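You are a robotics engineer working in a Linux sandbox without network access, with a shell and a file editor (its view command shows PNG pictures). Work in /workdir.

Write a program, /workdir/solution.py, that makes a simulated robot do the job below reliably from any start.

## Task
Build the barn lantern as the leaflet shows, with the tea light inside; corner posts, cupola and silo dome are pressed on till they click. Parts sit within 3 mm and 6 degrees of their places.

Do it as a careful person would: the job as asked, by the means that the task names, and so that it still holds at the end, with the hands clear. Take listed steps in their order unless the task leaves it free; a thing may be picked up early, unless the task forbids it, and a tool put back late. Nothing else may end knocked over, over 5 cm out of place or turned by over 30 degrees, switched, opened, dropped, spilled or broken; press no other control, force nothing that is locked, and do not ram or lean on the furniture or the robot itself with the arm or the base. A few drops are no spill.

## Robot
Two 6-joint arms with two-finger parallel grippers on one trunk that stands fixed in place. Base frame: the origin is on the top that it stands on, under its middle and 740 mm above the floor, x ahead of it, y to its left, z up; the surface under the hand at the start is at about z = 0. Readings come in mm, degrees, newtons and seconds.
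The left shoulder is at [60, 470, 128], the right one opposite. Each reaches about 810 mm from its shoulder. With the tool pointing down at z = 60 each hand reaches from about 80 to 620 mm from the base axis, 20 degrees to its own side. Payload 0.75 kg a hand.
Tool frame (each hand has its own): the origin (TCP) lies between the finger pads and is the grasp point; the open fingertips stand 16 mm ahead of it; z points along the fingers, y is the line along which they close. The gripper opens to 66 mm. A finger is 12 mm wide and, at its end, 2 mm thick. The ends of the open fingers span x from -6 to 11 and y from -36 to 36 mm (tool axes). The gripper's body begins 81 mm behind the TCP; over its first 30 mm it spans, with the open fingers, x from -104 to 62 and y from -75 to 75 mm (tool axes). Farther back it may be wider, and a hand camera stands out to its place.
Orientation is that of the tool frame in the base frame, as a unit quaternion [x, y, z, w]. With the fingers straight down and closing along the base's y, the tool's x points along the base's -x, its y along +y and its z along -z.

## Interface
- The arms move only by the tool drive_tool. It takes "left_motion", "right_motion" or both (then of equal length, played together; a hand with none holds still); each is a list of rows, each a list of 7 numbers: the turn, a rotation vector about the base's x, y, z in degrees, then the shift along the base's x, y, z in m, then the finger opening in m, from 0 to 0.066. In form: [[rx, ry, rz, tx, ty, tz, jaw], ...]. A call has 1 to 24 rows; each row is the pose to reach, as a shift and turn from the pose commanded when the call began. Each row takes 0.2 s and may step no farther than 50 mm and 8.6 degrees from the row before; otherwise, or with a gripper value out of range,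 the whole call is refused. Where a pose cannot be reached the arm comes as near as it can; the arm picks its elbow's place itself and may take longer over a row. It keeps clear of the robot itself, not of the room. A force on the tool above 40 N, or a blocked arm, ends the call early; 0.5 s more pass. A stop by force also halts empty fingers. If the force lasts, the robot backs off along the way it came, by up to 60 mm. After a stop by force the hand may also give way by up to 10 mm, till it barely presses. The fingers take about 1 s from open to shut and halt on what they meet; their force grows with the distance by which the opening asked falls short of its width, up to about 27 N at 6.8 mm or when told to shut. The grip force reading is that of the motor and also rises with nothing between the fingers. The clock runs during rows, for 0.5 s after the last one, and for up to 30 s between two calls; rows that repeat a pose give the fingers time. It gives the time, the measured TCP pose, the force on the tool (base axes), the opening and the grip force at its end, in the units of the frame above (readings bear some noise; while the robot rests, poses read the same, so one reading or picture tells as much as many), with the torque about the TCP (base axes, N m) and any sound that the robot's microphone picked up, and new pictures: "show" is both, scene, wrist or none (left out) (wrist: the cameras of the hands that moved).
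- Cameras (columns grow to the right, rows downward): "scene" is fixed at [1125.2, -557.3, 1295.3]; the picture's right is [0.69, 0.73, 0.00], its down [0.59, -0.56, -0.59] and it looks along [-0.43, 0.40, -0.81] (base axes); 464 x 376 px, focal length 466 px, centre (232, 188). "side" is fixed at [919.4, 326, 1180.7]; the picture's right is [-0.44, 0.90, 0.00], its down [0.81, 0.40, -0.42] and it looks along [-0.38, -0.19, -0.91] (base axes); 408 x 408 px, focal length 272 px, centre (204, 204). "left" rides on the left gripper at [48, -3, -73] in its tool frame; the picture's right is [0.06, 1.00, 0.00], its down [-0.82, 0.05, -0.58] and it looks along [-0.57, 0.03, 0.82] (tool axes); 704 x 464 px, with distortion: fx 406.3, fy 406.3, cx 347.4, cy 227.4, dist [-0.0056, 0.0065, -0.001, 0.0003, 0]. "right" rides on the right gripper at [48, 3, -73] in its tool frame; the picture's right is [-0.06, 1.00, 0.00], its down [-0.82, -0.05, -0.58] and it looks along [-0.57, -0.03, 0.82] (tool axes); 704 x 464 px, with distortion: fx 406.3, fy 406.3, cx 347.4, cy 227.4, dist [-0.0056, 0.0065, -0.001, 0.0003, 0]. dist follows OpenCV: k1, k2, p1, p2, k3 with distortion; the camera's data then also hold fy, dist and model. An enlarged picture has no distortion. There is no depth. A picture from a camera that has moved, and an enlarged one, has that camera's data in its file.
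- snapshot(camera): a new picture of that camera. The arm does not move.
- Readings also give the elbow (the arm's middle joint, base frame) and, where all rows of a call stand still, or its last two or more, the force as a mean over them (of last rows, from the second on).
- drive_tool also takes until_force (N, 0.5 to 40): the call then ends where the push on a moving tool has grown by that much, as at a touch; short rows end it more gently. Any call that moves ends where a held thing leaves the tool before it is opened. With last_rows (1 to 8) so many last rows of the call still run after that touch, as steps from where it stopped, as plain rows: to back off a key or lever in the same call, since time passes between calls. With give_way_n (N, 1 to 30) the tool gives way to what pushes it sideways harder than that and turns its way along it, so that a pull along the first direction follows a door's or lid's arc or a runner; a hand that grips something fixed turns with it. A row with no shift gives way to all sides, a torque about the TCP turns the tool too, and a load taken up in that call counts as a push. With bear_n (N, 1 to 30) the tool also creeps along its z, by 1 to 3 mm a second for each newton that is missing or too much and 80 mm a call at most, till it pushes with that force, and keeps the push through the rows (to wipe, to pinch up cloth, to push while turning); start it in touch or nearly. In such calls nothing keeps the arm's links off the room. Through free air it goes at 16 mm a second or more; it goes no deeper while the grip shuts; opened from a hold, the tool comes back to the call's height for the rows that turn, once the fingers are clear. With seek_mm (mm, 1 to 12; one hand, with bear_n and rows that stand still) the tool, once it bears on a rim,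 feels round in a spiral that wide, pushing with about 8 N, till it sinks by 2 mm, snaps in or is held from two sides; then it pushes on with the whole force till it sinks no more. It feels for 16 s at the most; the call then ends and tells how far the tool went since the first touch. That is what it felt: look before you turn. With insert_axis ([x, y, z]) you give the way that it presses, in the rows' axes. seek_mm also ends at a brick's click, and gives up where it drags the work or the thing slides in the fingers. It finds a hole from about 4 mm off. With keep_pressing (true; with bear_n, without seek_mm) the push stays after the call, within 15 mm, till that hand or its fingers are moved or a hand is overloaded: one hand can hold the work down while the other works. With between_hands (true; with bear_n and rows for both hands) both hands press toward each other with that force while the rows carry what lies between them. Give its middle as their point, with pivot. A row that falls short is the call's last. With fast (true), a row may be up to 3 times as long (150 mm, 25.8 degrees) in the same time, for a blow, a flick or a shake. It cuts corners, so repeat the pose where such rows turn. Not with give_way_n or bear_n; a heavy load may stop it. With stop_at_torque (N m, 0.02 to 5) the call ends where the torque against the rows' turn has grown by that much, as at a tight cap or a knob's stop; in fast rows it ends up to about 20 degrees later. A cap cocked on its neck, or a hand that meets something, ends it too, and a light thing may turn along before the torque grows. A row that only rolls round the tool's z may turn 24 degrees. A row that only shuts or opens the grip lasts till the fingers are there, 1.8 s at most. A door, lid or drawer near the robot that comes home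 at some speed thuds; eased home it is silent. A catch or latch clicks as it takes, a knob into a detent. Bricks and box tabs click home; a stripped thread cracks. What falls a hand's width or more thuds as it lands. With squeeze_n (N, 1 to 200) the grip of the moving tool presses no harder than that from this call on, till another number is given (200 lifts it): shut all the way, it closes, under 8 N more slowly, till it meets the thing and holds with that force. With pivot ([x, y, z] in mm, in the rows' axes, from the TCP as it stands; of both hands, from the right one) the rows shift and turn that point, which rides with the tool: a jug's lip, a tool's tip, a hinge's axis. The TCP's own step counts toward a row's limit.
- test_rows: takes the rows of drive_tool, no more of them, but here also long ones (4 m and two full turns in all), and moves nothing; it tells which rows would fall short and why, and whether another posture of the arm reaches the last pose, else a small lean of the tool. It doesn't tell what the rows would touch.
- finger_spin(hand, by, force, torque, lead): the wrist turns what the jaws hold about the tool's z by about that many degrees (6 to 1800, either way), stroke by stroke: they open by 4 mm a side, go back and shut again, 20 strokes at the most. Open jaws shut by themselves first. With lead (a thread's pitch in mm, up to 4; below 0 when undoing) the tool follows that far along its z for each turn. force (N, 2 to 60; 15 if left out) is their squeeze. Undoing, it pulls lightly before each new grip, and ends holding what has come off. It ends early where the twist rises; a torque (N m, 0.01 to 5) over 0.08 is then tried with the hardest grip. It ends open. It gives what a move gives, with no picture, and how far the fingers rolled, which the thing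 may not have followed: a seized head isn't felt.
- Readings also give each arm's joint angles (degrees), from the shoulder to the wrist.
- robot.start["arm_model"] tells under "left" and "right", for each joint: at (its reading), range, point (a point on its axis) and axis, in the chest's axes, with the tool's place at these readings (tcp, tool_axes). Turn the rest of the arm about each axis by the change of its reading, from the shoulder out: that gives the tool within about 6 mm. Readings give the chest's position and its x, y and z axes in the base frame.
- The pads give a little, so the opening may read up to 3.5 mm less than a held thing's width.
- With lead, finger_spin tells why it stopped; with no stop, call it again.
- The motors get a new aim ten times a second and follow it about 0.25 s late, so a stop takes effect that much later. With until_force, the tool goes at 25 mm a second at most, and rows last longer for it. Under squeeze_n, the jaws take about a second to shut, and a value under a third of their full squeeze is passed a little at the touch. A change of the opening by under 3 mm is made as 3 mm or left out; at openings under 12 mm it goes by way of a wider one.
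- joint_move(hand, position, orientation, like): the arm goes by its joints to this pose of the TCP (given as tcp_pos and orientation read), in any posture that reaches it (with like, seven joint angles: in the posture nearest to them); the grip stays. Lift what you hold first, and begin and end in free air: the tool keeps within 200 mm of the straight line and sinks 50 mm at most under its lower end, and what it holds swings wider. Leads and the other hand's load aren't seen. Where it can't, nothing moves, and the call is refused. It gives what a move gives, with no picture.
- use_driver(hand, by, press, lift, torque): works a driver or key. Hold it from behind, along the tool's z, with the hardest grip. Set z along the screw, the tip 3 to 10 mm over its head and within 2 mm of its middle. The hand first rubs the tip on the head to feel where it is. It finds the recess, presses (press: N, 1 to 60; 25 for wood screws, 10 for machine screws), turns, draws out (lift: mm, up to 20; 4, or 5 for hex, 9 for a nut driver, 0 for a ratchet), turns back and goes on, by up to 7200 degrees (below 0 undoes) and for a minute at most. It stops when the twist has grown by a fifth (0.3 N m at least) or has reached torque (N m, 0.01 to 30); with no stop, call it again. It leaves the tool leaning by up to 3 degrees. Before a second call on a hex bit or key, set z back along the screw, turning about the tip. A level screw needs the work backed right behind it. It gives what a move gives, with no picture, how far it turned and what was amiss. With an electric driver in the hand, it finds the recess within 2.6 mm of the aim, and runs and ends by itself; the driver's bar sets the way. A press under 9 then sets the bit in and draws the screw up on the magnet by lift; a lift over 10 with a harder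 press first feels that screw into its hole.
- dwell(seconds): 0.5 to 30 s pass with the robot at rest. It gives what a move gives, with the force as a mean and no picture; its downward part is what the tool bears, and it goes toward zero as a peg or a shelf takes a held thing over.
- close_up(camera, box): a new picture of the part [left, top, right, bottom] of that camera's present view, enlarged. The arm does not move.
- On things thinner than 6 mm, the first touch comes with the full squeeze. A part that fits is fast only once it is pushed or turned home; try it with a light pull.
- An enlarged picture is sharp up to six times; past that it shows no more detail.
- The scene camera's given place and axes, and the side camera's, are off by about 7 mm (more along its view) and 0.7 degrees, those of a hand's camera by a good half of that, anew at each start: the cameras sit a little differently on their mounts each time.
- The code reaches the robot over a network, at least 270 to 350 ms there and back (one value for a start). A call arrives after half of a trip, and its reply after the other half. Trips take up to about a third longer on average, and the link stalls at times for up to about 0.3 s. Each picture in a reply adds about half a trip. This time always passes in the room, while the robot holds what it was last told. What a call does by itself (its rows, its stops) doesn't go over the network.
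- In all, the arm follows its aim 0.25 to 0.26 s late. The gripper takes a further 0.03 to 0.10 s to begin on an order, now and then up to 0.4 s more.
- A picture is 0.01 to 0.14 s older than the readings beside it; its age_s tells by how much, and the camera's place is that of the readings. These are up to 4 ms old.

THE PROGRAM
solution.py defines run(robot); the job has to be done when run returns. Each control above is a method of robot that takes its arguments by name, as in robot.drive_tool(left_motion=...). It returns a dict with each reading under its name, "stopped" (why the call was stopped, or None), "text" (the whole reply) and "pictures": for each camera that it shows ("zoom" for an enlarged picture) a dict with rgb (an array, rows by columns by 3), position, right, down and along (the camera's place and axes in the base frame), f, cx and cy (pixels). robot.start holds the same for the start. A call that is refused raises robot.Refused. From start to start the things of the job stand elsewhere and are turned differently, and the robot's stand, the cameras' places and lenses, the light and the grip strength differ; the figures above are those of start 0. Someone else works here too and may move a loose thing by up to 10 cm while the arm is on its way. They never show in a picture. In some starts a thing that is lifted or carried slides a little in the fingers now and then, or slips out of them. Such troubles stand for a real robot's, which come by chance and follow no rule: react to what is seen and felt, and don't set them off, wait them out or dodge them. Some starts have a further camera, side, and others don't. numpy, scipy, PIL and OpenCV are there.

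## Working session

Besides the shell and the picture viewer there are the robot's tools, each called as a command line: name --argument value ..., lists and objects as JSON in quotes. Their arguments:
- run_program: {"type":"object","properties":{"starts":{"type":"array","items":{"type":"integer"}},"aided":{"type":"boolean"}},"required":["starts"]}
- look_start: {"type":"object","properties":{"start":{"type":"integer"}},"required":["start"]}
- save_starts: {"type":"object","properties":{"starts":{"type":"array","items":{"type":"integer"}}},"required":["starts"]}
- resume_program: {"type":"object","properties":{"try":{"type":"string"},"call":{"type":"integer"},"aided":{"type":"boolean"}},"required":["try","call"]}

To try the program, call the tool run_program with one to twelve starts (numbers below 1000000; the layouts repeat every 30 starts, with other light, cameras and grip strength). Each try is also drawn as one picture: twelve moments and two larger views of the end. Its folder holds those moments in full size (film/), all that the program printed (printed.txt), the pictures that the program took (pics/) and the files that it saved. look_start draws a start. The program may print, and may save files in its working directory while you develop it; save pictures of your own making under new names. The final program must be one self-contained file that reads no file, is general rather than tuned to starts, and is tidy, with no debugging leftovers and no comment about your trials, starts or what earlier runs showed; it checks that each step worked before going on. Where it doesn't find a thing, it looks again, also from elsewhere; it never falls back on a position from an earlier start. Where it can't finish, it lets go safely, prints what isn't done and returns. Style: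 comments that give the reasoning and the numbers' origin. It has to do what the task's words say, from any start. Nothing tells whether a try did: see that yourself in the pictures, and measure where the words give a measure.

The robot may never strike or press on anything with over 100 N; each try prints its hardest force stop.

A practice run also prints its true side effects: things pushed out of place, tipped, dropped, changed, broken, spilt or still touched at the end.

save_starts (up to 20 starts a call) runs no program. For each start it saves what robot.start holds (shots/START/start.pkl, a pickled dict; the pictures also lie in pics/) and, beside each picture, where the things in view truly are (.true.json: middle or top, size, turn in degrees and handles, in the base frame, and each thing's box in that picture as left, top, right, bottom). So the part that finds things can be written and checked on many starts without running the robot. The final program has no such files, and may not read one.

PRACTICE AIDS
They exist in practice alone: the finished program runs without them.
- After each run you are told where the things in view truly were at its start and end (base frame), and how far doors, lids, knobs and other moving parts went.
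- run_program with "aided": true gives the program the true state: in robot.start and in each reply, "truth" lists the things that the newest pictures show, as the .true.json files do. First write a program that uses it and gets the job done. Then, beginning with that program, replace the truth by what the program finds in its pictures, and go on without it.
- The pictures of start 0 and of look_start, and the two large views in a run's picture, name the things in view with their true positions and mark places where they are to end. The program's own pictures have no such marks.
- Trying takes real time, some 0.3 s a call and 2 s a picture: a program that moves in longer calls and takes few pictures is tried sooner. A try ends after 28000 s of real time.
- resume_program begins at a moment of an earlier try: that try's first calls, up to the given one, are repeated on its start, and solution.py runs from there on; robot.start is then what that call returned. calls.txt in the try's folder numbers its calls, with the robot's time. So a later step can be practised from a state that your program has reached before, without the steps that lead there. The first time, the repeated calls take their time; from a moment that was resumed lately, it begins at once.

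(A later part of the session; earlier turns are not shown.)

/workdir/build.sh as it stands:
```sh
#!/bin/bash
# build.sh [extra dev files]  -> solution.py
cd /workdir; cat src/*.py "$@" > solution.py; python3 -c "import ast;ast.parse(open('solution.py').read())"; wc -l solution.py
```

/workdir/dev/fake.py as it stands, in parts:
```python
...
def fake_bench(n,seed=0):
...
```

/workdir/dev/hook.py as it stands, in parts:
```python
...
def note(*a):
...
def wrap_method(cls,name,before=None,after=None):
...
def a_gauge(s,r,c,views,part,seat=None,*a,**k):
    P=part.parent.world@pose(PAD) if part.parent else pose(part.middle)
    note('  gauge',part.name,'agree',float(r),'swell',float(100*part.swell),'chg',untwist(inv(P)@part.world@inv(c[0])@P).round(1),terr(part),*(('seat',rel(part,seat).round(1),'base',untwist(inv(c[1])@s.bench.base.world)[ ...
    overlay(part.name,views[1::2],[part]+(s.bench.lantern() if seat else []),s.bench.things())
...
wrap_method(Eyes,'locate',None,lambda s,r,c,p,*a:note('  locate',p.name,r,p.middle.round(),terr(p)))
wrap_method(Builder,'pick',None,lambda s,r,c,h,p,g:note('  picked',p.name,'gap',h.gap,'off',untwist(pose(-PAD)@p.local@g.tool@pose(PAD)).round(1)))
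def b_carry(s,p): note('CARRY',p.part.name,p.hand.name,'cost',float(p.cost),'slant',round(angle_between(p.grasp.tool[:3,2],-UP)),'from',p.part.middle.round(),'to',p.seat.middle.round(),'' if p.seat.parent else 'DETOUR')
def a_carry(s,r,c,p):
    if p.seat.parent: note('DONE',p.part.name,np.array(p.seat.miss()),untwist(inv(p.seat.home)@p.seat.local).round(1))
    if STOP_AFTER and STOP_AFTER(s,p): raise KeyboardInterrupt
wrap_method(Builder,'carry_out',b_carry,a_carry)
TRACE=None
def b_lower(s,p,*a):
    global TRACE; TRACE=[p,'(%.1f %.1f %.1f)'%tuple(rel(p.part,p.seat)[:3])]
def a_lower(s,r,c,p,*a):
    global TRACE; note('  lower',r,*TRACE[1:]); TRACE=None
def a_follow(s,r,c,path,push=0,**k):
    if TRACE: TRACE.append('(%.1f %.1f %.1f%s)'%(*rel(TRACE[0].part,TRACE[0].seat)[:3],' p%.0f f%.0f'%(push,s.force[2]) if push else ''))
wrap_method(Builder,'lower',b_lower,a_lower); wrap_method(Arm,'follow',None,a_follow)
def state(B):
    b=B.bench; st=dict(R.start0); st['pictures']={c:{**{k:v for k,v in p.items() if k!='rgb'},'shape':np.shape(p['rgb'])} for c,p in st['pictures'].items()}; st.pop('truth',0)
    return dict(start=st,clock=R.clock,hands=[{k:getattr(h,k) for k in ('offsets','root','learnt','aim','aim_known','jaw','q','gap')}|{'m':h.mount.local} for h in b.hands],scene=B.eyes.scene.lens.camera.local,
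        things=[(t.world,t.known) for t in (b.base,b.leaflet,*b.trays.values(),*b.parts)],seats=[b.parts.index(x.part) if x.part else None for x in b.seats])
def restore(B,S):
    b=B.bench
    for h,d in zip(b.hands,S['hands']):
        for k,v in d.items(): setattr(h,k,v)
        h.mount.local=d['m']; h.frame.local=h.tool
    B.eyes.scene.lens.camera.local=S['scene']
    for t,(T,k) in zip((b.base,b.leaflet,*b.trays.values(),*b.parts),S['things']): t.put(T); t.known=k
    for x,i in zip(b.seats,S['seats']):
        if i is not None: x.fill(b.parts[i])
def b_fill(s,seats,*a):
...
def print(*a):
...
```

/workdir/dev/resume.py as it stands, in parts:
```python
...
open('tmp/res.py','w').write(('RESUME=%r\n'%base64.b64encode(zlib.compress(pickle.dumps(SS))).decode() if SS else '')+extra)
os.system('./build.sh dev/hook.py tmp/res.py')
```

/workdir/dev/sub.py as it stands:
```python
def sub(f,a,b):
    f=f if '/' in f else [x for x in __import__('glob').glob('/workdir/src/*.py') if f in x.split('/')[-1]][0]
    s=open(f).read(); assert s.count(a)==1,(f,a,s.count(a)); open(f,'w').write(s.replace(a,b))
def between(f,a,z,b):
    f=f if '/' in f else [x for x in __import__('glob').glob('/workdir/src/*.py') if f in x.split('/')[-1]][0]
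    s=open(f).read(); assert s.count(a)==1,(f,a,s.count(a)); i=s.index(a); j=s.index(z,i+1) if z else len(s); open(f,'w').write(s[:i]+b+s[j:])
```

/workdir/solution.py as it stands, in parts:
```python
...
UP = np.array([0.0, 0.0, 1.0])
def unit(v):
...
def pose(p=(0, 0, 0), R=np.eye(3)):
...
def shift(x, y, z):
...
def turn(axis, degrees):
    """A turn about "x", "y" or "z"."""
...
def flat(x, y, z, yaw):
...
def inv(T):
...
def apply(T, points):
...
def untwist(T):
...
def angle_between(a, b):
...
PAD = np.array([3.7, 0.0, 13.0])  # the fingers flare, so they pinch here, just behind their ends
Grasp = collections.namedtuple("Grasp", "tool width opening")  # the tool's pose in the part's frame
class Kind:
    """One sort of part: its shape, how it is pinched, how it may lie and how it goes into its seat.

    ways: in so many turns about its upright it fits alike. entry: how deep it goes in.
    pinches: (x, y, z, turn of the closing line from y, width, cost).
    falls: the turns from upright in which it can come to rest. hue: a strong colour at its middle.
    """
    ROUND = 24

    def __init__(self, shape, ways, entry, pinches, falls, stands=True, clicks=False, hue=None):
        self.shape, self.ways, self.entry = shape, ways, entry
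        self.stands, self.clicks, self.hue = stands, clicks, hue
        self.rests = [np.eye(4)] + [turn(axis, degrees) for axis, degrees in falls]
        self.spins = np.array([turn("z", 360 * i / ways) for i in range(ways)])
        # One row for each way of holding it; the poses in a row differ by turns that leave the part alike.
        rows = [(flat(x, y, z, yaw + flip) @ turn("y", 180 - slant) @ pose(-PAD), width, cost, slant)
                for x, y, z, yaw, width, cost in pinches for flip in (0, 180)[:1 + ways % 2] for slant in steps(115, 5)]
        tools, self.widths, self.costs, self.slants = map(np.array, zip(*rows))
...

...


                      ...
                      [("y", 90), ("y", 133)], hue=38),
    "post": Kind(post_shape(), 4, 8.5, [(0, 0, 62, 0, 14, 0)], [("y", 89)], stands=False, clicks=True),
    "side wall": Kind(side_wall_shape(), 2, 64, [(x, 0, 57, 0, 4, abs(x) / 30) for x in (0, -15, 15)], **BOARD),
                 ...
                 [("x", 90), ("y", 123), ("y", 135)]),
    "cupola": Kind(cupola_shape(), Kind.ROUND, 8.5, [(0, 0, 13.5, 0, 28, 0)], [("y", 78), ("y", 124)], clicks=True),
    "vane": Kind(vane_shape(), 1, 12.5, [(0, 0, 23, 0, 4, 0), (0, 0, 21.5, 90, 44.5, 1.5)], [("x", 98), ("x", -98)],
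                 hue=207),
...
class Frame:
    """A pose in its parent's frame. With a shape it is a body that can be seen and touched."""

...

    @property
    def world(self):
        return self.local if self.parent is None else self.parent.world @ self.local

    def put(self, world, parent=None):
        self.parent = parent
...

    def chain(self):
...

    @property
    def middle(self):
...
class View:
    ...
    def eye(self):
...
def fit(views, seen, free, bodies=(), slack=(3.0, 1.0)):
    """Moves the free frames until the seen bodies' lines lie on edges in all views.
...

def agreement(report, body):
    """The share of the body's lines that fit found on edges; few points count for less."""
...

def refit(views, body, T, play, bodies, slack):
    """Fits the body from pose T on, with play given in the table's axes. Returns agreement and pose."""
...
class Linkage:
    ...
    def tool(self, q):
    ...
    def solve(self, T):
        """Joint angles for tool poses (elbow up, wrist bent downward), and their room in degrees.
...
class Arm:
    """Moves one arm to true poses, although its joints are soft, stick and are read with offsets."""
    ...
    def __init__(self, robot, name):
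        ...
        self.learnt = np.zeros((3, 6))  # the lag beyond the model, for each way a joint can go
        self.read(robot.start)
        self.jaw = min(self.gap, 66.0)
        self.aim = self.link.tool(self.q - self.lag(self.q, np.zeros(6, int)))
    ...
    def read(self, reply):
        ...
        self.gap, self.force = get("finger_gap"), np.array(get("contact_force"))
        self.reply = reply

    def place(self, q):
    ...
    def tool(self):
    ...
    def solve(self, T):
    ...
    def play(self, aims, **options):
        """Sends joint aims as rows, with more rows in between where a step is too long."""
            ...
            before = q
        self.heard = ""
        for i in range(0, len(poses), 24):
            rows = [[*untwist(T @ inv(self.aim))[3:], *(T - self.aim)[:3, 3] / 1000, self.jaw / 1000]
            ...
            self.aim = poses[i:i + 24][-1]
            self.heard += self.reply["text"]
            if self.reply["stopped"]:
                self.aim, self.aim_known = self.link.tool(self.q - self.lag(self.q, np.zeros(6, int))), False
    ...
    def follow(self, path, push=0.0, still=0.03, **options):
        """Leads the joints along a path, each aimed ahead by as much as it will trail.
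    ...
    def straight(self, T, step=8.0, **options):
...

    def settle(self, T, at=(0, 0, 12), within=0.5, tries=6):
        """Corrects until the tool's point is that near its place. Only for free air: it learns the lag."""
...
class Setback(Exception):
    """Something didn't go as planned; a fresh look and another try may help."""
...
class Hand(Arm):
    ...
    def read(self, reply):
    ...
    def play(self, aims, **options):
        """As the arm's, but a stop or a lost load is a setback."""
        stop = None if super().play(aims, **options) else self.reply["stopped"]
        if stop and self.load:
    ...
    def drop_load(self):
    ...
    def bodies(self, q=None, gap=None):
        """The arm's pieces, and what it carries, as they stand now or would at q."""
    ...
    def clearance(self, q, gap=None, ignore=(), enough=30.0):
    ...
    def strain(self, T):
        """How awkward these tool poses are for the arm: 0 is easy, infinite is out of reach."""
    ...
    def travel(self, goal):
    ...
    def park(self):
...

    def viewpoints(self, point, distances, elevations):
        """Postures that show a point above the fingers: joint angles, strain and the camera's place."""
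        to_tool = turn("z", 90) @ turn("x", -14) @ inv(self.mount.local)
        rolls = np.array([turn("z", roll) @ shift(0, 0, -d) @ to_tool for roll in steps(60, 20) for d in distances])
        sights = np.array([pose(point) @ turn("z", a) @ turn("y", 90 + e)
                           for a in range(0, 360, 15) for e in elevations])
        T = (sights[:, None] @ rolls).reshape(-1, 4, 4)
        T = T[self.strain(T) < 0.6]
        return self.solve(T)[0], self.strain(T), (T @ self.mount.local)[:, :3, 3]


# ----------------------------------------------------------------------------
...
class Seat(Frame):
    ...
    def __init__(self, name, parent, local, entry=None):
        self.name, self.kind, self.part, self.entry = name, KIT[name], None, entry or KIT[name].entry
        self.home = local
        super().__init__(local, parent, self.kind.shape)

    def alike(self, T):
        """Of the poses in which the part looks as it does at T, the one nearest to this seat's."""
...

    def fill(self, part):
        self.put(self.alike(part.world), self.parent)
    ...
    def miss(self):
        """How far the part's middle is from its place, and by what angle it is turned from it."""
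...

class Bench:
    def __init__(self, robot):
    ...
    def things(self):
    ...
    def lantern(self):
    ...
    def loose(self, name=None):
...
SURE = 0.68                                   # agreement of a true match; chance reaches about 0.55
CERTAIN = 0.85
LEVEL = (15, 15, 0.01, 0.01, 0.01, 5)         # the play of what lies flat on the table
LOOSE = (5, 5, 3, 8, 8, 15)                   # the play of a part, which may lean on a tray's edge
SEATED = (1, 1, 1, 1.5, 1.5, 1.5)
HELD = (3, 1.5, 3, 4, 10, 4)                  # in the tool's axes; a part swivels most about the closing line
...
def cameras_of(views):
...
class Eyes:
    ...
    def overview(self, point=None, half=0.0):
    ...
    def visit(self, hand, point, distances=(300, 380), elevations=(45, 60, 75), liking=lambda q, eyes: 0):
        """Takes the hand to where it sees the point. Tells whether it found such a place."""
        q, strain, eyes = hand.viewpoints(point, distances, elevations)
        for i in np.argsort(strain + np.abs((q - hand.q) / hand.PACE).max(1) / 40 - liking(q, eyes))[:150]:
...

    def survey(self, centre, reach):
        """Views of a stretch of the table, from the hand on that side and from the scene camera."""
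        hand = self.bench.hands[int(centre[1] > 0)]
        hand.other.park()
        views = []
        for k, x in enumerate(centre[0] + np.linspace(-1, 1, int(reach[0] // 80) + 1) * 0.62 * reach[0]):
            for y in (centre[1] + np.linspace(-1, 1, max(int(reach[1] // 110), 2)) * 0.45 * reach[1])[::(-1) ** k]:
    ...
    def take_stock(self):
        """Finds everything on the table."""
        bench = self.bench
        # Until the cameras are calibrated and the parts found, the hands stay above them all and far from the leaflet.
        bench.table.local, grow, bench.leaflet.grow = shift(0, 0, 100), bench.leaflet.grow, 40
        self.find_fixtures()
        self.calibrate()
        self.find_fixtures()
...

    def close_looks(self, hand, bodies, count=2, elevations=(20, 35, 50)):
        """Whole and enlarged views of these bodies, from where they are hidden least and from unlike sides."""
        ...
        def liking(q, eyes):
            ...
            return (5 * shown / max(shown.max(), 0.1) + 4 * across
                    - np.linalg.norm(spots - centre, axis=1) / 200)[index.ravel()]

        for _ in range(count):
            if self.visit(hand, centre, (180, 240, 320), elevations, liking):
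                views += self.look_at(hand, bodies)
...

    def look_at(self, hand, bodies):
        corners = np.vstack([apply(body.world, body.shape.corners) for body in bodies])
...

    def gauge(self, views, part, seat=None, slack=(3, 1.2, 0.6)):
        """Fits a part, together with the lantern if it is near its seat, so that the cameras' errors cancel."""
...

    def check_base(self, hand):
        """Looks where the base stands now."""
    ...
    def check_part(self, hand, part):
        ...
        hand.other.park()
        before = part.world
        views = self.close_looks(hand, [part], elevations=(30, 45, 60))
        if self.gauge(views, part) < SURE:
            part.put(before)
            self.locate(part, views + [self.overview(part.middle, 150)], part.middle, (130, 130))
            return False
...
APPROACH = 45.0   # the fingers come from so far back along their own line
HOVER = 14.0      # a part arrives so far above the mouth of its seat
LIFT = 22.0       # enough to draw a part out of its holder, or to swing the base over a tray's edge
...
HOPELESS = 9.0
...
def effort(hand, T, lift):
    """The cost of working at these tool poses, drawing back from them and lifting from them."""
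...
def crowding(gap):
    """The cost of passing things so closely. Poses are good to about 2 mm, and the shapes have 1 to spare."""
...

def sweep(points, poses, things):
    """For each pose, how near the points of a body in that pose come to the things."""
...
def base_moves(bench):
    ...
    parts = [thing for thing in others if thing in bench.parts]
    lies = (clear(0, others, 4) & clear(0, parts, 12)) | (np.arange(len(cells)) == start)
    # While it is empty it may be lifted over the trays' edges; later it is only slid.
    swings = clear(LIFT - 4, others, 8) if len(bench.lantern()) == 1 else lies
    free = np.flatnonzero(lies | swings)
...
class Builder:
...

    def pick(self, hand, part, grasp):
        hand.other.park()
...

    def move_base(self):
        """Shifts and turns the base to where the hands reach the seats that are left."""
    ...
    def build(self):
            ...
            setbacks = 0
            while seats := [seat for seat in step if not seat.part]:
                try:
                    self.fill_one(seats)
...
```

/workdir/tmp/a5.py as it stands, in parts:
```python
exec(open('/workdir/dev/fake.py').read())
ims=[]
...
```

```bash
cd /workdir
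python3 - <<'EOF'
exec(open('/workdir/dev/sub.py').read())
sub('06_arm','''        self.reply = reply
''','''        self.stop = reply.get("stopped")
        self.clicked |= any(word in str(reply.get("heard")) for word in ("snap", "click"))
''')
sub('06_arm','''        self.read(robot.start)
''','''        self.clicked = False
        self.read(robot.start)
''')
sub('06_arm','''        self.heard = ""
''','')
sub('06_arm','''            self.heard += self.reply["text"]
            if self.reply["stopped"]:''','''            if self.stop:''')
sub('07_hand','else self.reply["stopped"]','else self.stop')
between('06_arm','    def settle(self',None,'''    def settle(self, T, at=PAD, within=0.8):
        """Corrects until a point of the tool is about that near its place, and tells whether it is.

        Every move scatters by more than half a millimetre, so each try is content with a little less.
        """
        goal = self.solve(T)[0]
        for patience in np.linspace(1, 3, 9):
            self.learnt[self.way, np.arange(6)] += np.clip(0.3 * (self.q - goal), -0.15, 0.15) * (self.way != 0)
            if np.linalg.norm((apply(self.tool, at) - apply(T, at)) * (1, 1, 0.6)) < within * patience:
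                return True
            goal = self.correction(T, at)
            self.follow([goal])
        return False

    def correction(self, T, at):
        return self.solve(T)[0]

    def sink(self, home, at, pushes, until=-2.5):
        """Leads a point of the tool straight down toward its place at the pose home, or to a height above that.

        Whenever it doesn't get on, the next of the pushes is used. It ends at a click. Returns the height left.
        """
        height = lambda: (apply(self.tool, at) - apply(home, at))[2]
        for push in pushes:
            while (before := height()) > until and not self.clicked:
                step = 2 if before < until + 14 else 6
                self.straight(shift(0, 0, before - step) @ home, 3, push=push)
                if before - height() < 0.7:
                    break
        return height()

    def fingers(self, jaw, **options):
        self.jaw = float(np.clip(jaw, 0, 66))
        self.play([self.link.solve(self.aim)[0]], **options)
''')
between('07_hand','    def viewpoints(self',None,'''    def viewpoints(self, point, distances, elevations):
        """Postures that show a point between the open fingers: joint angles, their cost and the camera's place."""
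        holds = np.array([turn("z", 90 + roll) @ shift(0, 0, -d) @ turn("x", nod) @ inv(self.mount.local)
                          for roll in steps(75, 25) for d in distances for nod in (-14, 0, 14)])
        sights = np.array([pose(point) @ turn("z", a) @ turn("y", 90 + e)
                           for a in range(0, 360, 15) for e in elevations])
        T = (sights[:, None] @ holds).reshape(-1, 4, 4)
        cost = self.strain(T) + np.resize([0, 0.2, 0.7], len(T))
        T = T[cost < 2]
        return self.solve(T)[0], cost[cost < 2], (T @ self.mount.local)[:, :3, 3]
''')
between('09_eyes','        q, strain, eyes = hand.viewpoints','    def survey','''        q, cost, eyes = hand.viewpoints(point, distances, elevations)
        order = np.argsort(cost + np.abs((q - hand.q) / hand.PACE).max(1) / 40 - liking(q, eyes)) if len(q) else []
        free = (q[i] for i in order if hand.clearance(q[i], 66, enough=20) >= 20)
        for path in filter(None, map(hand.route, itertools.islice(free, 12))):
            hand.follow(path)
            if hand.jaw < 66:
                hand.fingers(66)
            return True
        return False

''')
between('09_eyes','    def gauge(self','    def check_base','''    def gauge(self, views, part, seat=None, guesses=()):
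        """Fits a part from where it is believed to be, or else from other guesses. Tells whether it is seen.

        With a seat, the lantern is fitted along with it, so that the cameras' errors cancel between them.
        """
        bench, holder = self.bench, part.parent
        seen, free = [part], cameras_of(views)
        if seat and seat.parent:
            seen += bench.lantern()
            free.update({**dict.fromkeys(seat.parent.chain(), SEATED), bench.base: np.divide(LEVEL, 5)})
        start, outcomes = {frame: frame.local for frame in (part, *free)}, []
        for guess in part.world, *guesses:
            pivot = Frame(holder.world @ pose(PAD) if holder else pose(apply(guess, part.shape.middle)))
            part.put(guess, pivot)
            report = fit(views, seen, {pivot: HELD if holder else LOOSE, **free}, bench.things(), (5, 2.5, 1.2, 0.6))
            part.put(part.world, holder)
            outcomes.append((agreement(report, part), report, {frame: frame.local for frame in start}))
            for frame in start:
                frame.local = start[frame]
            if outcomes[-1][0] > CERTAIN:
                break
        share, report, poses = max(outcomes, key=lambda outcome: outcome[0])
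        self.share, self.tries = share, len(outcomes)
        if share > SURE:
            for frame in poses:
                frame.local = poses[frame]
        if refuted(report, *seen[1:]):
            raise Setback("the base is no longer where it was")
        return share > SURE

''')
sub('09_eyes','''        before = part.world
        views = self.close_looks(hand, [part], elevations=(30, 45, 60))
        if self.gauge(views, part) < SURE:
            part.put(before)
''','''        views = self.inspect(hand, [part])
        if not self.gauge(views, part):
''')
sub('09_eyes','''        hand.other.park()
        views = self.inspect(''','''        views = self.inspect(''')
sub('09_eyes','''        hand.other.park()
        views = self.close_looks(hand, [base], elevations=(45, 60))
''','''        views = self.inspect(hand, [base])
''')
sub('09_eyes','''    def look_at(self''','''    def inspect(self, hand, bodies):
        """Close looks from this hand, or else from the other one, or at least from the scene camera."""
        for looker in hand, hand.other:
            if not looker.load:
                looker.other.park()
                if views := self.close_looks(looker, bodies, elevations=(30, 45, 60, 75)):
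                    return views
        return [self.overview(bodies[0].middle, 130)]

    def look_at(self''')
sub('09_eyes','elevations=(20, 35, 50)):','elevations=(20, 35, 50, 65)):')
sub('09_eyes','''- np.linalg.norm(spots - centre, axis=1) / 200)''','''- np.linalg.norm(spots - centre, axis=1) / 200 - 2 * unit(spots - centre)[:, 2] ** 4)''')
sub('09_eyes','(180, 240, 320)','(180, 240, 320, 400)')
between('04_fit','def agreement','def refit','''def tally(report, bodies):
    counts = np.array([v for (body, _), v in report.items() if body in bodies] + [(6, 0.0)])
    return counts[:, 0].sum(), counts.prod(1).sum()


def agreement(report, *bodies):
    """The share of the bodies' lines that fit found on edges; few points count for less."""
    points, hits = tally(report, bodies)
    return hits / points


def refuted(report, *bodies):
    """Whether enough of the bodies should have been in sight to say that they are not there."""
    points, hits = tally(report, bodies)
    return points > 60 and hits < 0.45 * points


''')
sub('03_parts','stands=False, clicks=True','stands=False, clicks=(72.5, 0)')
sub('03_parts','("y", 124)], clicks=True','("y", 124)],\n                   clicks=(21.5, 14)')
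sub('03_parts','clicks=True','clicks=(22.3, 14)')
sub('03_parts','clicks=False, hue','clicks=None, hue')
sub('03_parts','at its middle.\n','at its middle.\n    clicks: for a part that is pressed on, the height at which the fingertips press it and their gap.\n')
sub('10_plan','''def sweep(points''','''def best_press(bench, part):
    """The hand and its pose on the part that suit best to press it home with the fingertips."""
    height, gap = part.kind.clicks
    # Slanted fingertips, 10 mm wide, touch with their lower corner.
    tools = np.array([spin @ flat(0, 0, height, 45) @ turn("y", 180 - slant) @ shift(-PAD[0] - 4 * np.sign(slant), 0, -16)
                      for spin in part.kind.spins for slant in steps(40, 5)])
    ways = []
    for hand in bench.hands:
        costs = effort(hand, part.world @ tools, LIFT)
        ways += [(costs[i] + crowding(hand.clearance(hand.solve(part.world @ tools[i])[0], gap, [part, hand.other])),
                  hand, Grasp(tools[i], 0, gap)) for i in np.argsort(costs)[:40] if costs[i] < HOPELESS]
    cost, *best = min(ways, key=lambda way: way[0], default=[HOPELESS])
    if cost >= HOPELESS:
        raise Setback(f"no hand can press the {part.name} on")
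    return best


def sweep(points''')
sub('10_plan','(clear(0, others, 4) & clear(0, parts, 12))','(clear(0, others, 4) & clear(0, parts, 16) & clear(12, parts, 16))')
sub('10_plan','swings = clear(LIFT - 4, others, 8) if','swings = clear(LIFT - 4, others, 8) & clear(LIFT, parts, 16) if')
sub('08_bench','''        self.home = local
''','''        self.home, self.clicked = local, False
''')
sub('08_bench','''    def alike(self''','''    @property
    def done(self):
        return bool(self.part) and (self.clicked or not self.kind.clicks)

    def alike(self''')
between('08_bench','    def fill(self','class Bench','''    def holds(self, part):
        """Whether the part sits in its place. The job allows 3 mm and 6 degrees; some is kept for measuring errors."""
        error = inv(self.parent.world @ self.home) @ self.alike(part.world)
        off = apply(error, self.shape.middle) - self.shape.middle
        return np.linalg.norm(off) < 2.5 and np.linalg.norm(untwist(error)[3:]) < 4.5

    def fill(self, part):
        self.put(self.parent.world @ self.home if self.clicked else self.alike(part.world), self.parent)
        self.part, part.parent, part.local = part, self, np.eye(4)

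    def clear(self):
        self.part.put(self.part.world)
        self.part, self.local, self.clicked = None, self.home, False


''')
between('11_build','    def pick(self','    def move_base','''    def approach(self, hand, part, grasp, short=0.0):
        """Brings the fingers to a pose on the part, or so many mm short of it. Returns the tool's pose for it."""
        hand.other.park()
        hand.fingers(grasp.opening)
        hand.travel(hand.solve(part.world @ grasp.tool @ shift(0, 0, -APPROACH))[0])
        views = self.eyes.look_at(hand, [part])
        if refuted(fit(views, [part], cameras_of(views), self.bench.things(), (3, 1.2, 0.6)), part):
            raise Setback(f"the {part.name} is no longer where it was")
        # That look also tells how far this hand is off in this very posture.
        T = hand.tool @ inv(views[0].camera.parent.world) @ part.world @ grasp.tool
        for back, within in (20, 1.5), (short, 0.8):
            hand.straight(T @ shift(0, 0, -back), 4)
            if not hand.settle(T @ shift(0, 0, -back), within=within):
                raise Setback(f"something keeps the fingers from the {part.name}")
        return T

    def pick(self, hand, part, grasp):
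        self.approach(hand, part, grasp)
        hand.fingers(0)
        if not max(0.78 * grasp.width - 3, 1.5) < hand.gap < grasp.width + 2:
            gap = hand.gap
            self.let_go(hand, grasp.opening)
            raise Setback(f"the fingers have shut to {gap:.0f} mm, which isn't the {part.name}")
        hand.load, part.parent, part.local = part, hand.frame, inv(grasp.tool)

    def let_go(self, hand, opening):
        hand.straight(shift(0, 0, -1) @ hand.tool)  # it stays down but ends its push, or it would jump
        if hand.load:
            hand.drop_load()
        hand.fingers(opening)
        hand.straight(hand.tool @ shift(0, 0, -APPROACH), 5)

    def tool_for(self, plan, height):
        return shift(0, 0, height) @ plan.seat.world @ plan.spin @ inv(plan.part.local)

    def gauge_held(self, plan, views):
        """Measures a held part against its seat. It may have slid or swivelled between the fingers."""
        part, pinch = plan.part, plan.hand.frame.world @ pose(PAD)
        guesses = [shift(0, 0, -slide) @ pinch @ turn("y", swivel) @ inv(pinch) @ part.world
                   for swivel in (0, 10, -10, 20, -20) for slide in (0, 5, -5, 10)]
        return self.eyes.gauge(views, part, plan.seat, guesses[1:])

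    def line_up(self, plan):
        """Holds the part above its seat, and measures it there from three sides."""
        hand, part, seat = plan.hand, plan.part, plan.seat
        for _ in range(3):
            hand.straight(self.tool_for(plan, seat.entry + HOVER), 5)
            before = apply(part.world, part.shape.corners)
            views = self.eyes.close_looks(hand.other, [part, seat]) or [self.eyes.overview(part.middle, 100)]
            if not self.gauge_held(plan, views + self.eyes.look_at(hand, [part, seat])):
                raise Setback(f"the {part.name} is not to be seen in the fingers")
            if np.abs(apply(part.world, part.shape.corners) - before).max() < 7:
                break

    def insert(self, plan):
        """Tries the mouth of the seat lightly until the part goes in, and leads it down. Tells whether it is in."""
        hand, part, seat = plan.hand, plan.part, plan.seat
        glance = lambda: self.gauge_held(plan, self.eyes.look_at(hand.other, [part, seat]))
        hand.clicked = False
        for attempt in range(8):
            hand.straight(self.tool_for(plan, seat.entry + 4), 3)
            if attempt % 2 == 0:
                glance()
            foot, home = part.local[:3, 3], self.tool_for(plan, 0)
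            hand.settle(shift(0, 0, seat.entry + 3) @ home, foot, 0.7)
            if hand.sink(home, foot, (0, 0, 1, 2, 2), seat.entry - 4) < seat.entry - 3.5:
                hand.sink(home, foot, (1, 3, 5, 7) if seat.parent else (0, 1))
                glance()
                return hand.clicked or part.middle[2] - seat.middle[2] < 3
        return False

    def place(self, plan):
        hand, part, seat = plan.hand, plan.part, plan.seat
        hand.travel(hand.solve(self.tool_for(plan, seat.entry + HOVER))[0])
        for _ in range(3):
            self.line_up(plan)
            if self.insert(plan):
                break
        else:
            raise Setback(f"the {part.name} doesn't go into its seat")
        if seat.parent and part.kind.clicks:  # from about 20 N on, it would slide through the fingers
            hand.sink(self.tool_for(plan, 0), part.local[:3, 3], (9, 12, 15), -1.5)
            seat.clicked = hand.clicked
        self.let_go(hand, plan.grasp.opening)
        if seat.parent:
            self.confirm(hand, part, seat)

    def confirm(self, hand, part, seat):
        """Makes sure that a part sits in its seat; where a glance leaves doubt, by looks from elsewhere."""
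        eyes = self.eyes
        seated = lambda views: eyes.gauge(views, part, seat, [seat.world]) and seat.holds(part)
        if not (seated(eyes.look_at(hand.other, [seat]) + eyes.look_at(hand, [seat])) or seat.clicked
                or seated(eyes.inspect(hand, [seat]))):
            raise Setback(f"the {part.name} doesn't sit in its place")
        seat.fill(part)

    def press_home(self, seat):
        """Presses a seated part with the fingertips, ever harder, till it clicks."""
        hand, grasp = best_press(self.bench, seat.part)
        T = self.approach(hand, seat.part, grasp, short=3)
        hand.clicked = False
        try:
            hand.sink(T, PAD, [0, 2, *range(5, 45, 3)], -6)
        finally:
            seat.clicked = hand.clicked
            self.let_go(hand, grasp.opening)
        if not seat.clicked:
            raise Setback(f"the {seat.name} hasn't clicked")
        seat.fill(seat.part)

    def carry_out(self, plan):
        self.pick(plan.hand, plan.part, plan.grasp)
        plan.hand.straight(shift(0, 0, LIFT) @ plan.hand.tool, 4)
        self.place(plan)

''')
sub('11_build','''        bench = self.bench
        for part in bench.loose():''','''        bench = self.bench
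        for seat in seats:
            if seat.part:
                return self.press_home(seat)
        for part in bench.loose():''')
sub('11_build','if not seat.part]:\n                try','if not seat.done]:\n                try')
# hooks
between('dev/hook.py','TRACE=None\ndef b_lower','def state(B)','''TRACE=None
def tr(s,push=0): TRACE.append('(%.1f %.1f %.1f%s)'%(*(apply(s.tool,TRACE[0][1])-apply(*TRACE[0])),' p%.0f'%push if push else ''))
def b_lower(s,home,at,*a):
    global TRACE; TRACE=[(home,at)]; tr(s)
def a_lower(s,r,c,*a):
    global TRACE; T=TRACE[1:]; note('  sink','CLICK'*s.clicked,*(T if len(T)<8 else T[:2]+['..%d..'%(len(T)-6)]+T[-4:]),'f%.0f'%s.force[2]); TRACE=None
def a_follow(s,r,c,path,push=0,**k):
    if TRACE: tr(s,push)
wrap_method(Arm,'sink',b_lower,a_lower); wrap_method(Arm,'follow',None,a_follow)
AB=[]
def correction(s,T,at):
    g=s.solve(T)[0]; miss=apply(T,at)-apply(s.tool,at); mode=len(R.log)//40%2
    J=np.array([(apply(s.place(s.q+.01*e),at)-apply(s.tool,at))/.01 for e in np.eye(6)]).T
    d=g-s.q; d[[0,2]]=0; d[[1,3,4]]+=np.linalg.lstsq(J[:,[1,3,4]],miss-J@d,rcond=None)[0]
    ok=np.abs(s.q+d-g).max()<1.3; AB.append([len(R.log),s.name,mode,ok,miss,apply(T,at),at,s.offsets,s.root]); pickle.dump(AB,open('ab.pkl','wb'))
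    return s.q+d if mode and ok else g
Arm.correction=correction
''')
sub('dev/hook.py',"'agree',float(r),'swell',float(100*part.swell),","'' if r else 'FAILED','ag',float(s.share),'v%d'%len(views),'t%d'%s.tries,")
sub('dev/hook.py',"note('DONE',p.part.name,np.array(p.seat.miss()),","note('DONE',p.part.name,")
sub('dev/hook.py',"wrap_method(Builder,'pick',None,lambda s,r,c,h,p,g:note('  picked',p.name,'gap',h.gap,'off',untwist(pose(-PAD)@p.local@g.tool@pose(PAD)).round(1)))",
"wrap_method(Builder,'pick',lambda s,h,p,g:p.world,lambda s,r,c,h,p,g:note('  picked',p.name,'gap',h.gap,'off',untwist(inv(c@g.tool@pose(PAD))@h.tool@pose(PAD))[:3].round(1)))")
sub('dev/hook.py',"seats=[b.parts.index(x.part) if x.part else None for x in b.seats])","seats=[(b.parts.index(x.part),x.clicked) if x.part else None for x in b.seats])")
sub('dev/hook.py',"if i is not None: x.fill(b.parts[i])","if i is not None: x.clicked=i[1]; x.fill(b.parts[i[0]])")
EOF
python3 - <<'EOF'
exec(open('/workdir/dev/fake.py').read())
b=fake_bench(0); b.base.local=flat(382,25,0,83)
for s in b.seats:
    p=[p for p in b.loose(s.name)][0]; p.put(s.world); s.fill(p)
    if s.kind.clicks:
        h,g=best_press(b,p); print(s.name,h.name,angle_between(g.tool[:3,2],-UP),apply(g.tool,[(-1.3,0,16),(8.7,0,16)]).round(1).tolist(),s.holds(p))
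EOF
./build.sh dev/hook.py && python3 -c "exec(open('solution.py').read())"
```

```text
post right 0.0 [[-3.5, -3.5, 72.5], [3.5, 3.5, 72.5]] True
post left 9.999999999999975 [[-6.3, -6.3, 74.1], [0.7, 0.7, 72.3]] True
post left 0.0 [[-3.5, 3.5, 72.5], [3.5, -3.5, 72.5]] True
post right 0.0 [[3.5, -3.5, 72.5], [-3.5, 3.5, 72.5]] True
cupola right 10.000000000000012 [[-1.0, 0.3, 21.3], [8.6, -2.3, 23.1]] True
dome left 0.0 [[-3.5, -3.5, 22.3], [3.5, 3.5, 22.3]] True
2078 solution.py
```

```bash
cd /workdir && ls && wc -l src/*.py dev/*.py && cat build.sh n.sh
```

```text
build.sh
data
dev
mont.py
n.sh
pics
runs
shots
solution.py
src
start0
tmp
    73 src/01_geom.py
   143 src/02_shape.py
   241 src/03_parts.py
   294 src/04_fit.py
    69 src/05_kin.py
   121 src/06_arm.py
   183 src/07_hand.py
    87 src/08_bench.py
   295 src/09_eyes.py
   264 src/10_plan.py
   193 src/11_build.py
     6 src/12_job.py
    34 dev/cal1.py
    44 dev/cal2.py
     6 dev/cal3.py
    28 dev/dims.py
    12 dev/e1.py
    14 dev/e10.py
    26 dev/e2.py
    23 dev/e3.py
    25 dev/e4.py
    44 dev/e5.py
    31 dev/e5b.py
    47 dev/e6.py
    20 dev/e7.py
    39 dev/e8.py
     9 dev/e9.py
    27 dev/fake.py
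   109 dev/hook.py
    41 dev/lib.py
    33 dev/m1.py
    21 dev/meas.py
     9 dev/moves.py
    13 dev/rec.py
    13 dev/replay.py
     9 dev/resume.py
    19 dev/sim.py
     6 dev/sub.py
     9 dev/truth.py
    60 dev/x0.py
    55 dev/x1.py
    20 dev/x2.py
  2815 total
#!/bin/bash
# build.sh [extra dev files]  -> solution.py
cd /workdir; cat src/*.py "$@" > solution.py; python3 -c "import ast;ast.parse(open('solution.py').read())"; wc -l solution.py
#!/bin/bash
# n.sh run [from-call] [to-call] [width]
awk -v a=${2:-0} -v b=${3:-99999} '$1>=a && $1<=b' runs/$1/notes.txt | grep -v ' stock ' | cut -c1-5,12- | sed 's/  */ /g; s/\[ /[/g; s/ base \[.*//; s/\.\([] ]\)/\1/g; s/ \]/]/g; s/-0\([] ]\)/0\1/g; s/\([ (\[-]\)0\./\1./g' | cut -c1-${4:-260}
```

```bash
cd /workdir && cat src/11_build.py src/12_job.py
```

```text
# ----------------------------------------------------------------------------
# Building: one hand carries a part, and the other one watches it from the side
# ----------------------------------------------------------------------------

class Builder:
    def __init__(self, robot):
        self.bench = Bench(robot)
        self.eyes = Eyes(robot, self.bench)

    def approach(self, hand, part, grasp, short=0.0):
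        """Brings the fingers to a pose on the part, or so many mm short of it. Returns the tool's pose for it."""
        hand.other.park()
        hand.fingers(grasp.opening)
        hand.travel(hand.solve(part.world @ grasp.tool @ shift(0, 0, -APPROACH))[0])
        views = self.eyes.look_at(hand, [part])
        if refuted(fit(views, [part], cameras_of(views), self.bench.things(), (3, 1.2, 0.6)), part):
            raise Setback(f"the {part.name} is no longer where it was")
        # That look also tells how far this hand is off in this very posture.
        T = hand.tool @ inv(views[0].camera.parent.world) @ part.world @ grasp.tool
        for back, within in (20, 1.5), (short, 0.8):
            hand.straight(T @ shift(0, 0, -back), 4)
            if not hand.settle(T @ shift(0, 0, -back), within=within):
                raise Setback(f"something keeps the fingers from the {part.name}")
        return T

    def pick(self, hand, part, grasp):
        self.approach(hand, part, grasp)
        hand.fingers(0)
        if not max(0.78 * grasp.width - 3, 1.5) < hand.gap < grasp.width + 2:
            gap = hand.gap
            self.let_go(hand, grasp.opening)
            raise Setback(f"the fingers have shut to {gap:.0f} mm, which isn't the {part.name}")
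        hand.load, part.parent, part.local = part, hand.frame, inv(grasp.tool)

    def let_go(self, hand, opening):
        hand.straight(shift(0, 0, -1) @ hand.tool)  # it stays down but ends its push, or it would jump
        if hand.load:
            hand.drop_load()
        hand.fingers(opening)
        hand.straight(hand.tool @ shift(0, 0, -APPROACH), 5)

    def tool_for(self, plan, height):
        return shift(0, 0, height) @ plan.seat.world @ plan.spin @ inv(plan.part.local)

    def gauge_held(self, plan, views):
        """Measures a held part against its seat. It may have slid or swivelled between the fingers."""
        part, pinch = plan.part, plan.hand.frame.world @ pose(PAD)
        guesses = [shift(0, 0, -slide) @ pinch @ turn("y", swivel) @ inv(pinch) @ part.world
                   for swivel in (0, 10, -10, 20, -20) for slide in (0, 5, -5, 10)]
        return self.eyes.gauge(views, part, plan.seat, guesses[1:])

    def line_up(self, plan):
        """Holds the part above its seat, and measures it there from three sides."""
        hand, part, seat = plan.hand, plan.part, plan.seat
        for _ in range(3):
            hand.straight(self.tool_for(plan, seat.entry + HOVER), 5)
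            before = apply(part.world, part.shape.corners)
            views = self.eyes.close_looks(hand.other, [part, seat]) or [self.eyes.overview(part.middle, 100)]
            if not self.gauge_held(plan, views + self.eyes.look_at(hand, [part, seat])):
                raise Setback(f"the {part.name} is not to be seen in the fingers")
            if np.abs(apply(part.world, part.shape.corners) - before).max() < 7:
                break

    def insert(self, plan):
        """Tries the mouth of the seat lightly until the part goes in, and leads it down. Tells whether it is in."""
        hand, part, seat = plan.hand, plan.part, plan.seat
        glance = lambda: self.gauge_held(plan, self.eyes.look_at(hand.other, [part, seat]))
        hand.clicked = False
        for attempt in range(8):
            hand.straight(self.tool_for(plan, seat.entry + 4), 3)
            if attempt % 2 == 0:
                glance()
            foot, home = part.local[:3, 3], self.tool_for(plan, 0)
            hand.settle(shift(0, 0, seat.entry + 3) @ home, foot, 0.7)
            if hand.sink(home, foot, (0, 0, 1, 2, 2), seat.entry - 4) < seat.entry - 3.5:
                hand.sink(home, foot, (1, 3, 5, 7) if seat.parent else (0, 1))
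                glance()
                return hand.clicked or part.middle[2] - seat.middle[2] < 3
        return False

    def place(self, plan):
        hand, part, seat = plan.hand, plan.part, plan.seat
        hand.travel(hand.solve(self.tool_for(plan, seat.entry + HOVER))[0])
        for _ in range(3):
            self.line_up(plan)
            if self.insert(plan):
                break
        else:
            raise Setback(f"the {part.name} doesn't go into its seat")
        if seat.parent and part.kind.clicks:  # from about 20 N on, it would slide through the fingers
            hand.sink(self.tool_for(plan, 0), part.local[:3, 3], (9, 12, 15), -1.5)
            seat.clicked = hand.clicked
        self.let_go(hand, plan.grasp.opening)
        if seat.parent:
            self.confirm(hand, part, seat)

    def confirm(self, hand, part, seat):
        """Makes sure that a part sits in its seat; where a glance leaves doubt, by looks from elsewhere."""
        eyes = self.eyes
        seated = lambda views: eyes.gauge(views, part, seat, [seat.world]) and seat.holds(part)
        if not (seated(eyes.look_at(hand.other, [seat]) + eyes.look_at(hand, [seat])) or seat.clicked
                or seated(eyes.inspect(hand, [seat]))):
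            raise Setback(f"the {part.name} doesn't sit in its place")
        seat.fill(part)

    def press_home(self, seat):
        """Presses a seated part with the fingertips, ever harder, till it clicks."""
        hand, grasp = best_press(self.bench, seat.part)
        T = self.approach(hand, seat.part, grasp, short=3)
        hand.clicked = False
        try:
            hand.sink(T, PAD, [0, 2, *range(5, 45, 3)], -6)
        finally:
            seat.clicked = hand.clicked
            self.let_go(hand, grasp.opening)
        if not seat.clicked:
            raise Setback(f"the {seat.name} hasn't clicked")
        seat.fill(seat.part)

    def carry_out(self, plan):
        self.pick(plan.hand, plan.part, plan.grasp)
        plan.hand.straight(shift(0, 0, LIFT) @ plan.hand.tool, 4)
        self.place(plan)

    def move_base(self):
        """Shifts and turns the base to where the hands reach the seats that are left."""
        base = self.bench.base
        for hand, grasp, path in base_moves(self.bench):
            self.eyes.check_base(hand)
            self.pick(hand, base, grasp)
            lift = path[0, 2, 3]
            hand.straight(shift(0, 0, lift) @ hand.tool, 4)
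            marks = [hand.q] + [hand.solve(T @ inv(base.local))[0] for T in path[1:]]
            hand.follow([q for a, b in zip(marks, marks[1:]) for q in np.linspace(a, b, 5)[1:]])
            hand.straight(shift(0, 0, -lift) @ path[-1] @ inv(base.local), 4)
            self.let_go(hand, grasp.opening)
            self.eyes.check_base(hand)

    def fill_one(self, seats):
        bench = self.bench
        for seat in seats:
            if seat.part:
                return self.press_home(seat)
        for part in bench.loose():
            if not part.known and part.name in [seat.name for seat in seats]:
                self.eyes.seek(part)
        plan = next_plan(bench, seats)
        if plan.part.name in ("tea light", "silo") or (plan.cost > AWKWARD and not plan.part.kind.stands):
            self.move_base()
            plan = next_plan(bench, seats)
        for _ in range(3):
            if not self.eyes.check_part(plan.hand, plan.part):
                raise Setback(f"the {plan.part.name} is no longer where it was")
            plan = best_plan(bench, plan.part, plan.part.world, plan.seat)
            ways = detour(bench, plan.part, plan.seat) if plan.cost > AWKWARD else []
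            if not ways or cheapest(ways).cost > plan.cost - 0.7:
                break
            self.carry_out(cheapest(ways))
        if plan.cost >= HOPELESS:
            raise Setback(f"no hand can take the {plan.part.name} to its seat")
        self.carry_out(plan)

    def prepare(self):
        for hand in self.bench.hands:
            hand.straight(shift(0, 0, max(330 - hand.tool[2, 3], 10)) @ hand.tool, 30)
        for hand in sorted(self.bench.hands, key=lambda hand: -abs(hand.tool[1, 3])):
            hand.park()
        self.eyes.take_stock()

    def recover(self):
        """After a setback: sets down what a hand still holds, and takes both hands out of the way."""
        for hand in self.bench.hands:
            if hand.load:
                raise RuntimeError("still holding")
        for hand in self.bench.hands:
            hand.park()

    def build(self):
        for step in self.bench.steps:
            setbacks = 0
            while seats := [seat for seat in step if not seat.done]:
                try:
                    self.fill_one(seats)
                except Setback as setback:
                    print(f"Setback: {setback}.")
                    setbacks += 1
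                    if setbacks > 3:
                        raise
                    self.recover()
        for hand in self.bench.hands:
            hand.park()


def run(robot):
    builder = Builder(robot)
    builder.prepare()
    builder.build()
```

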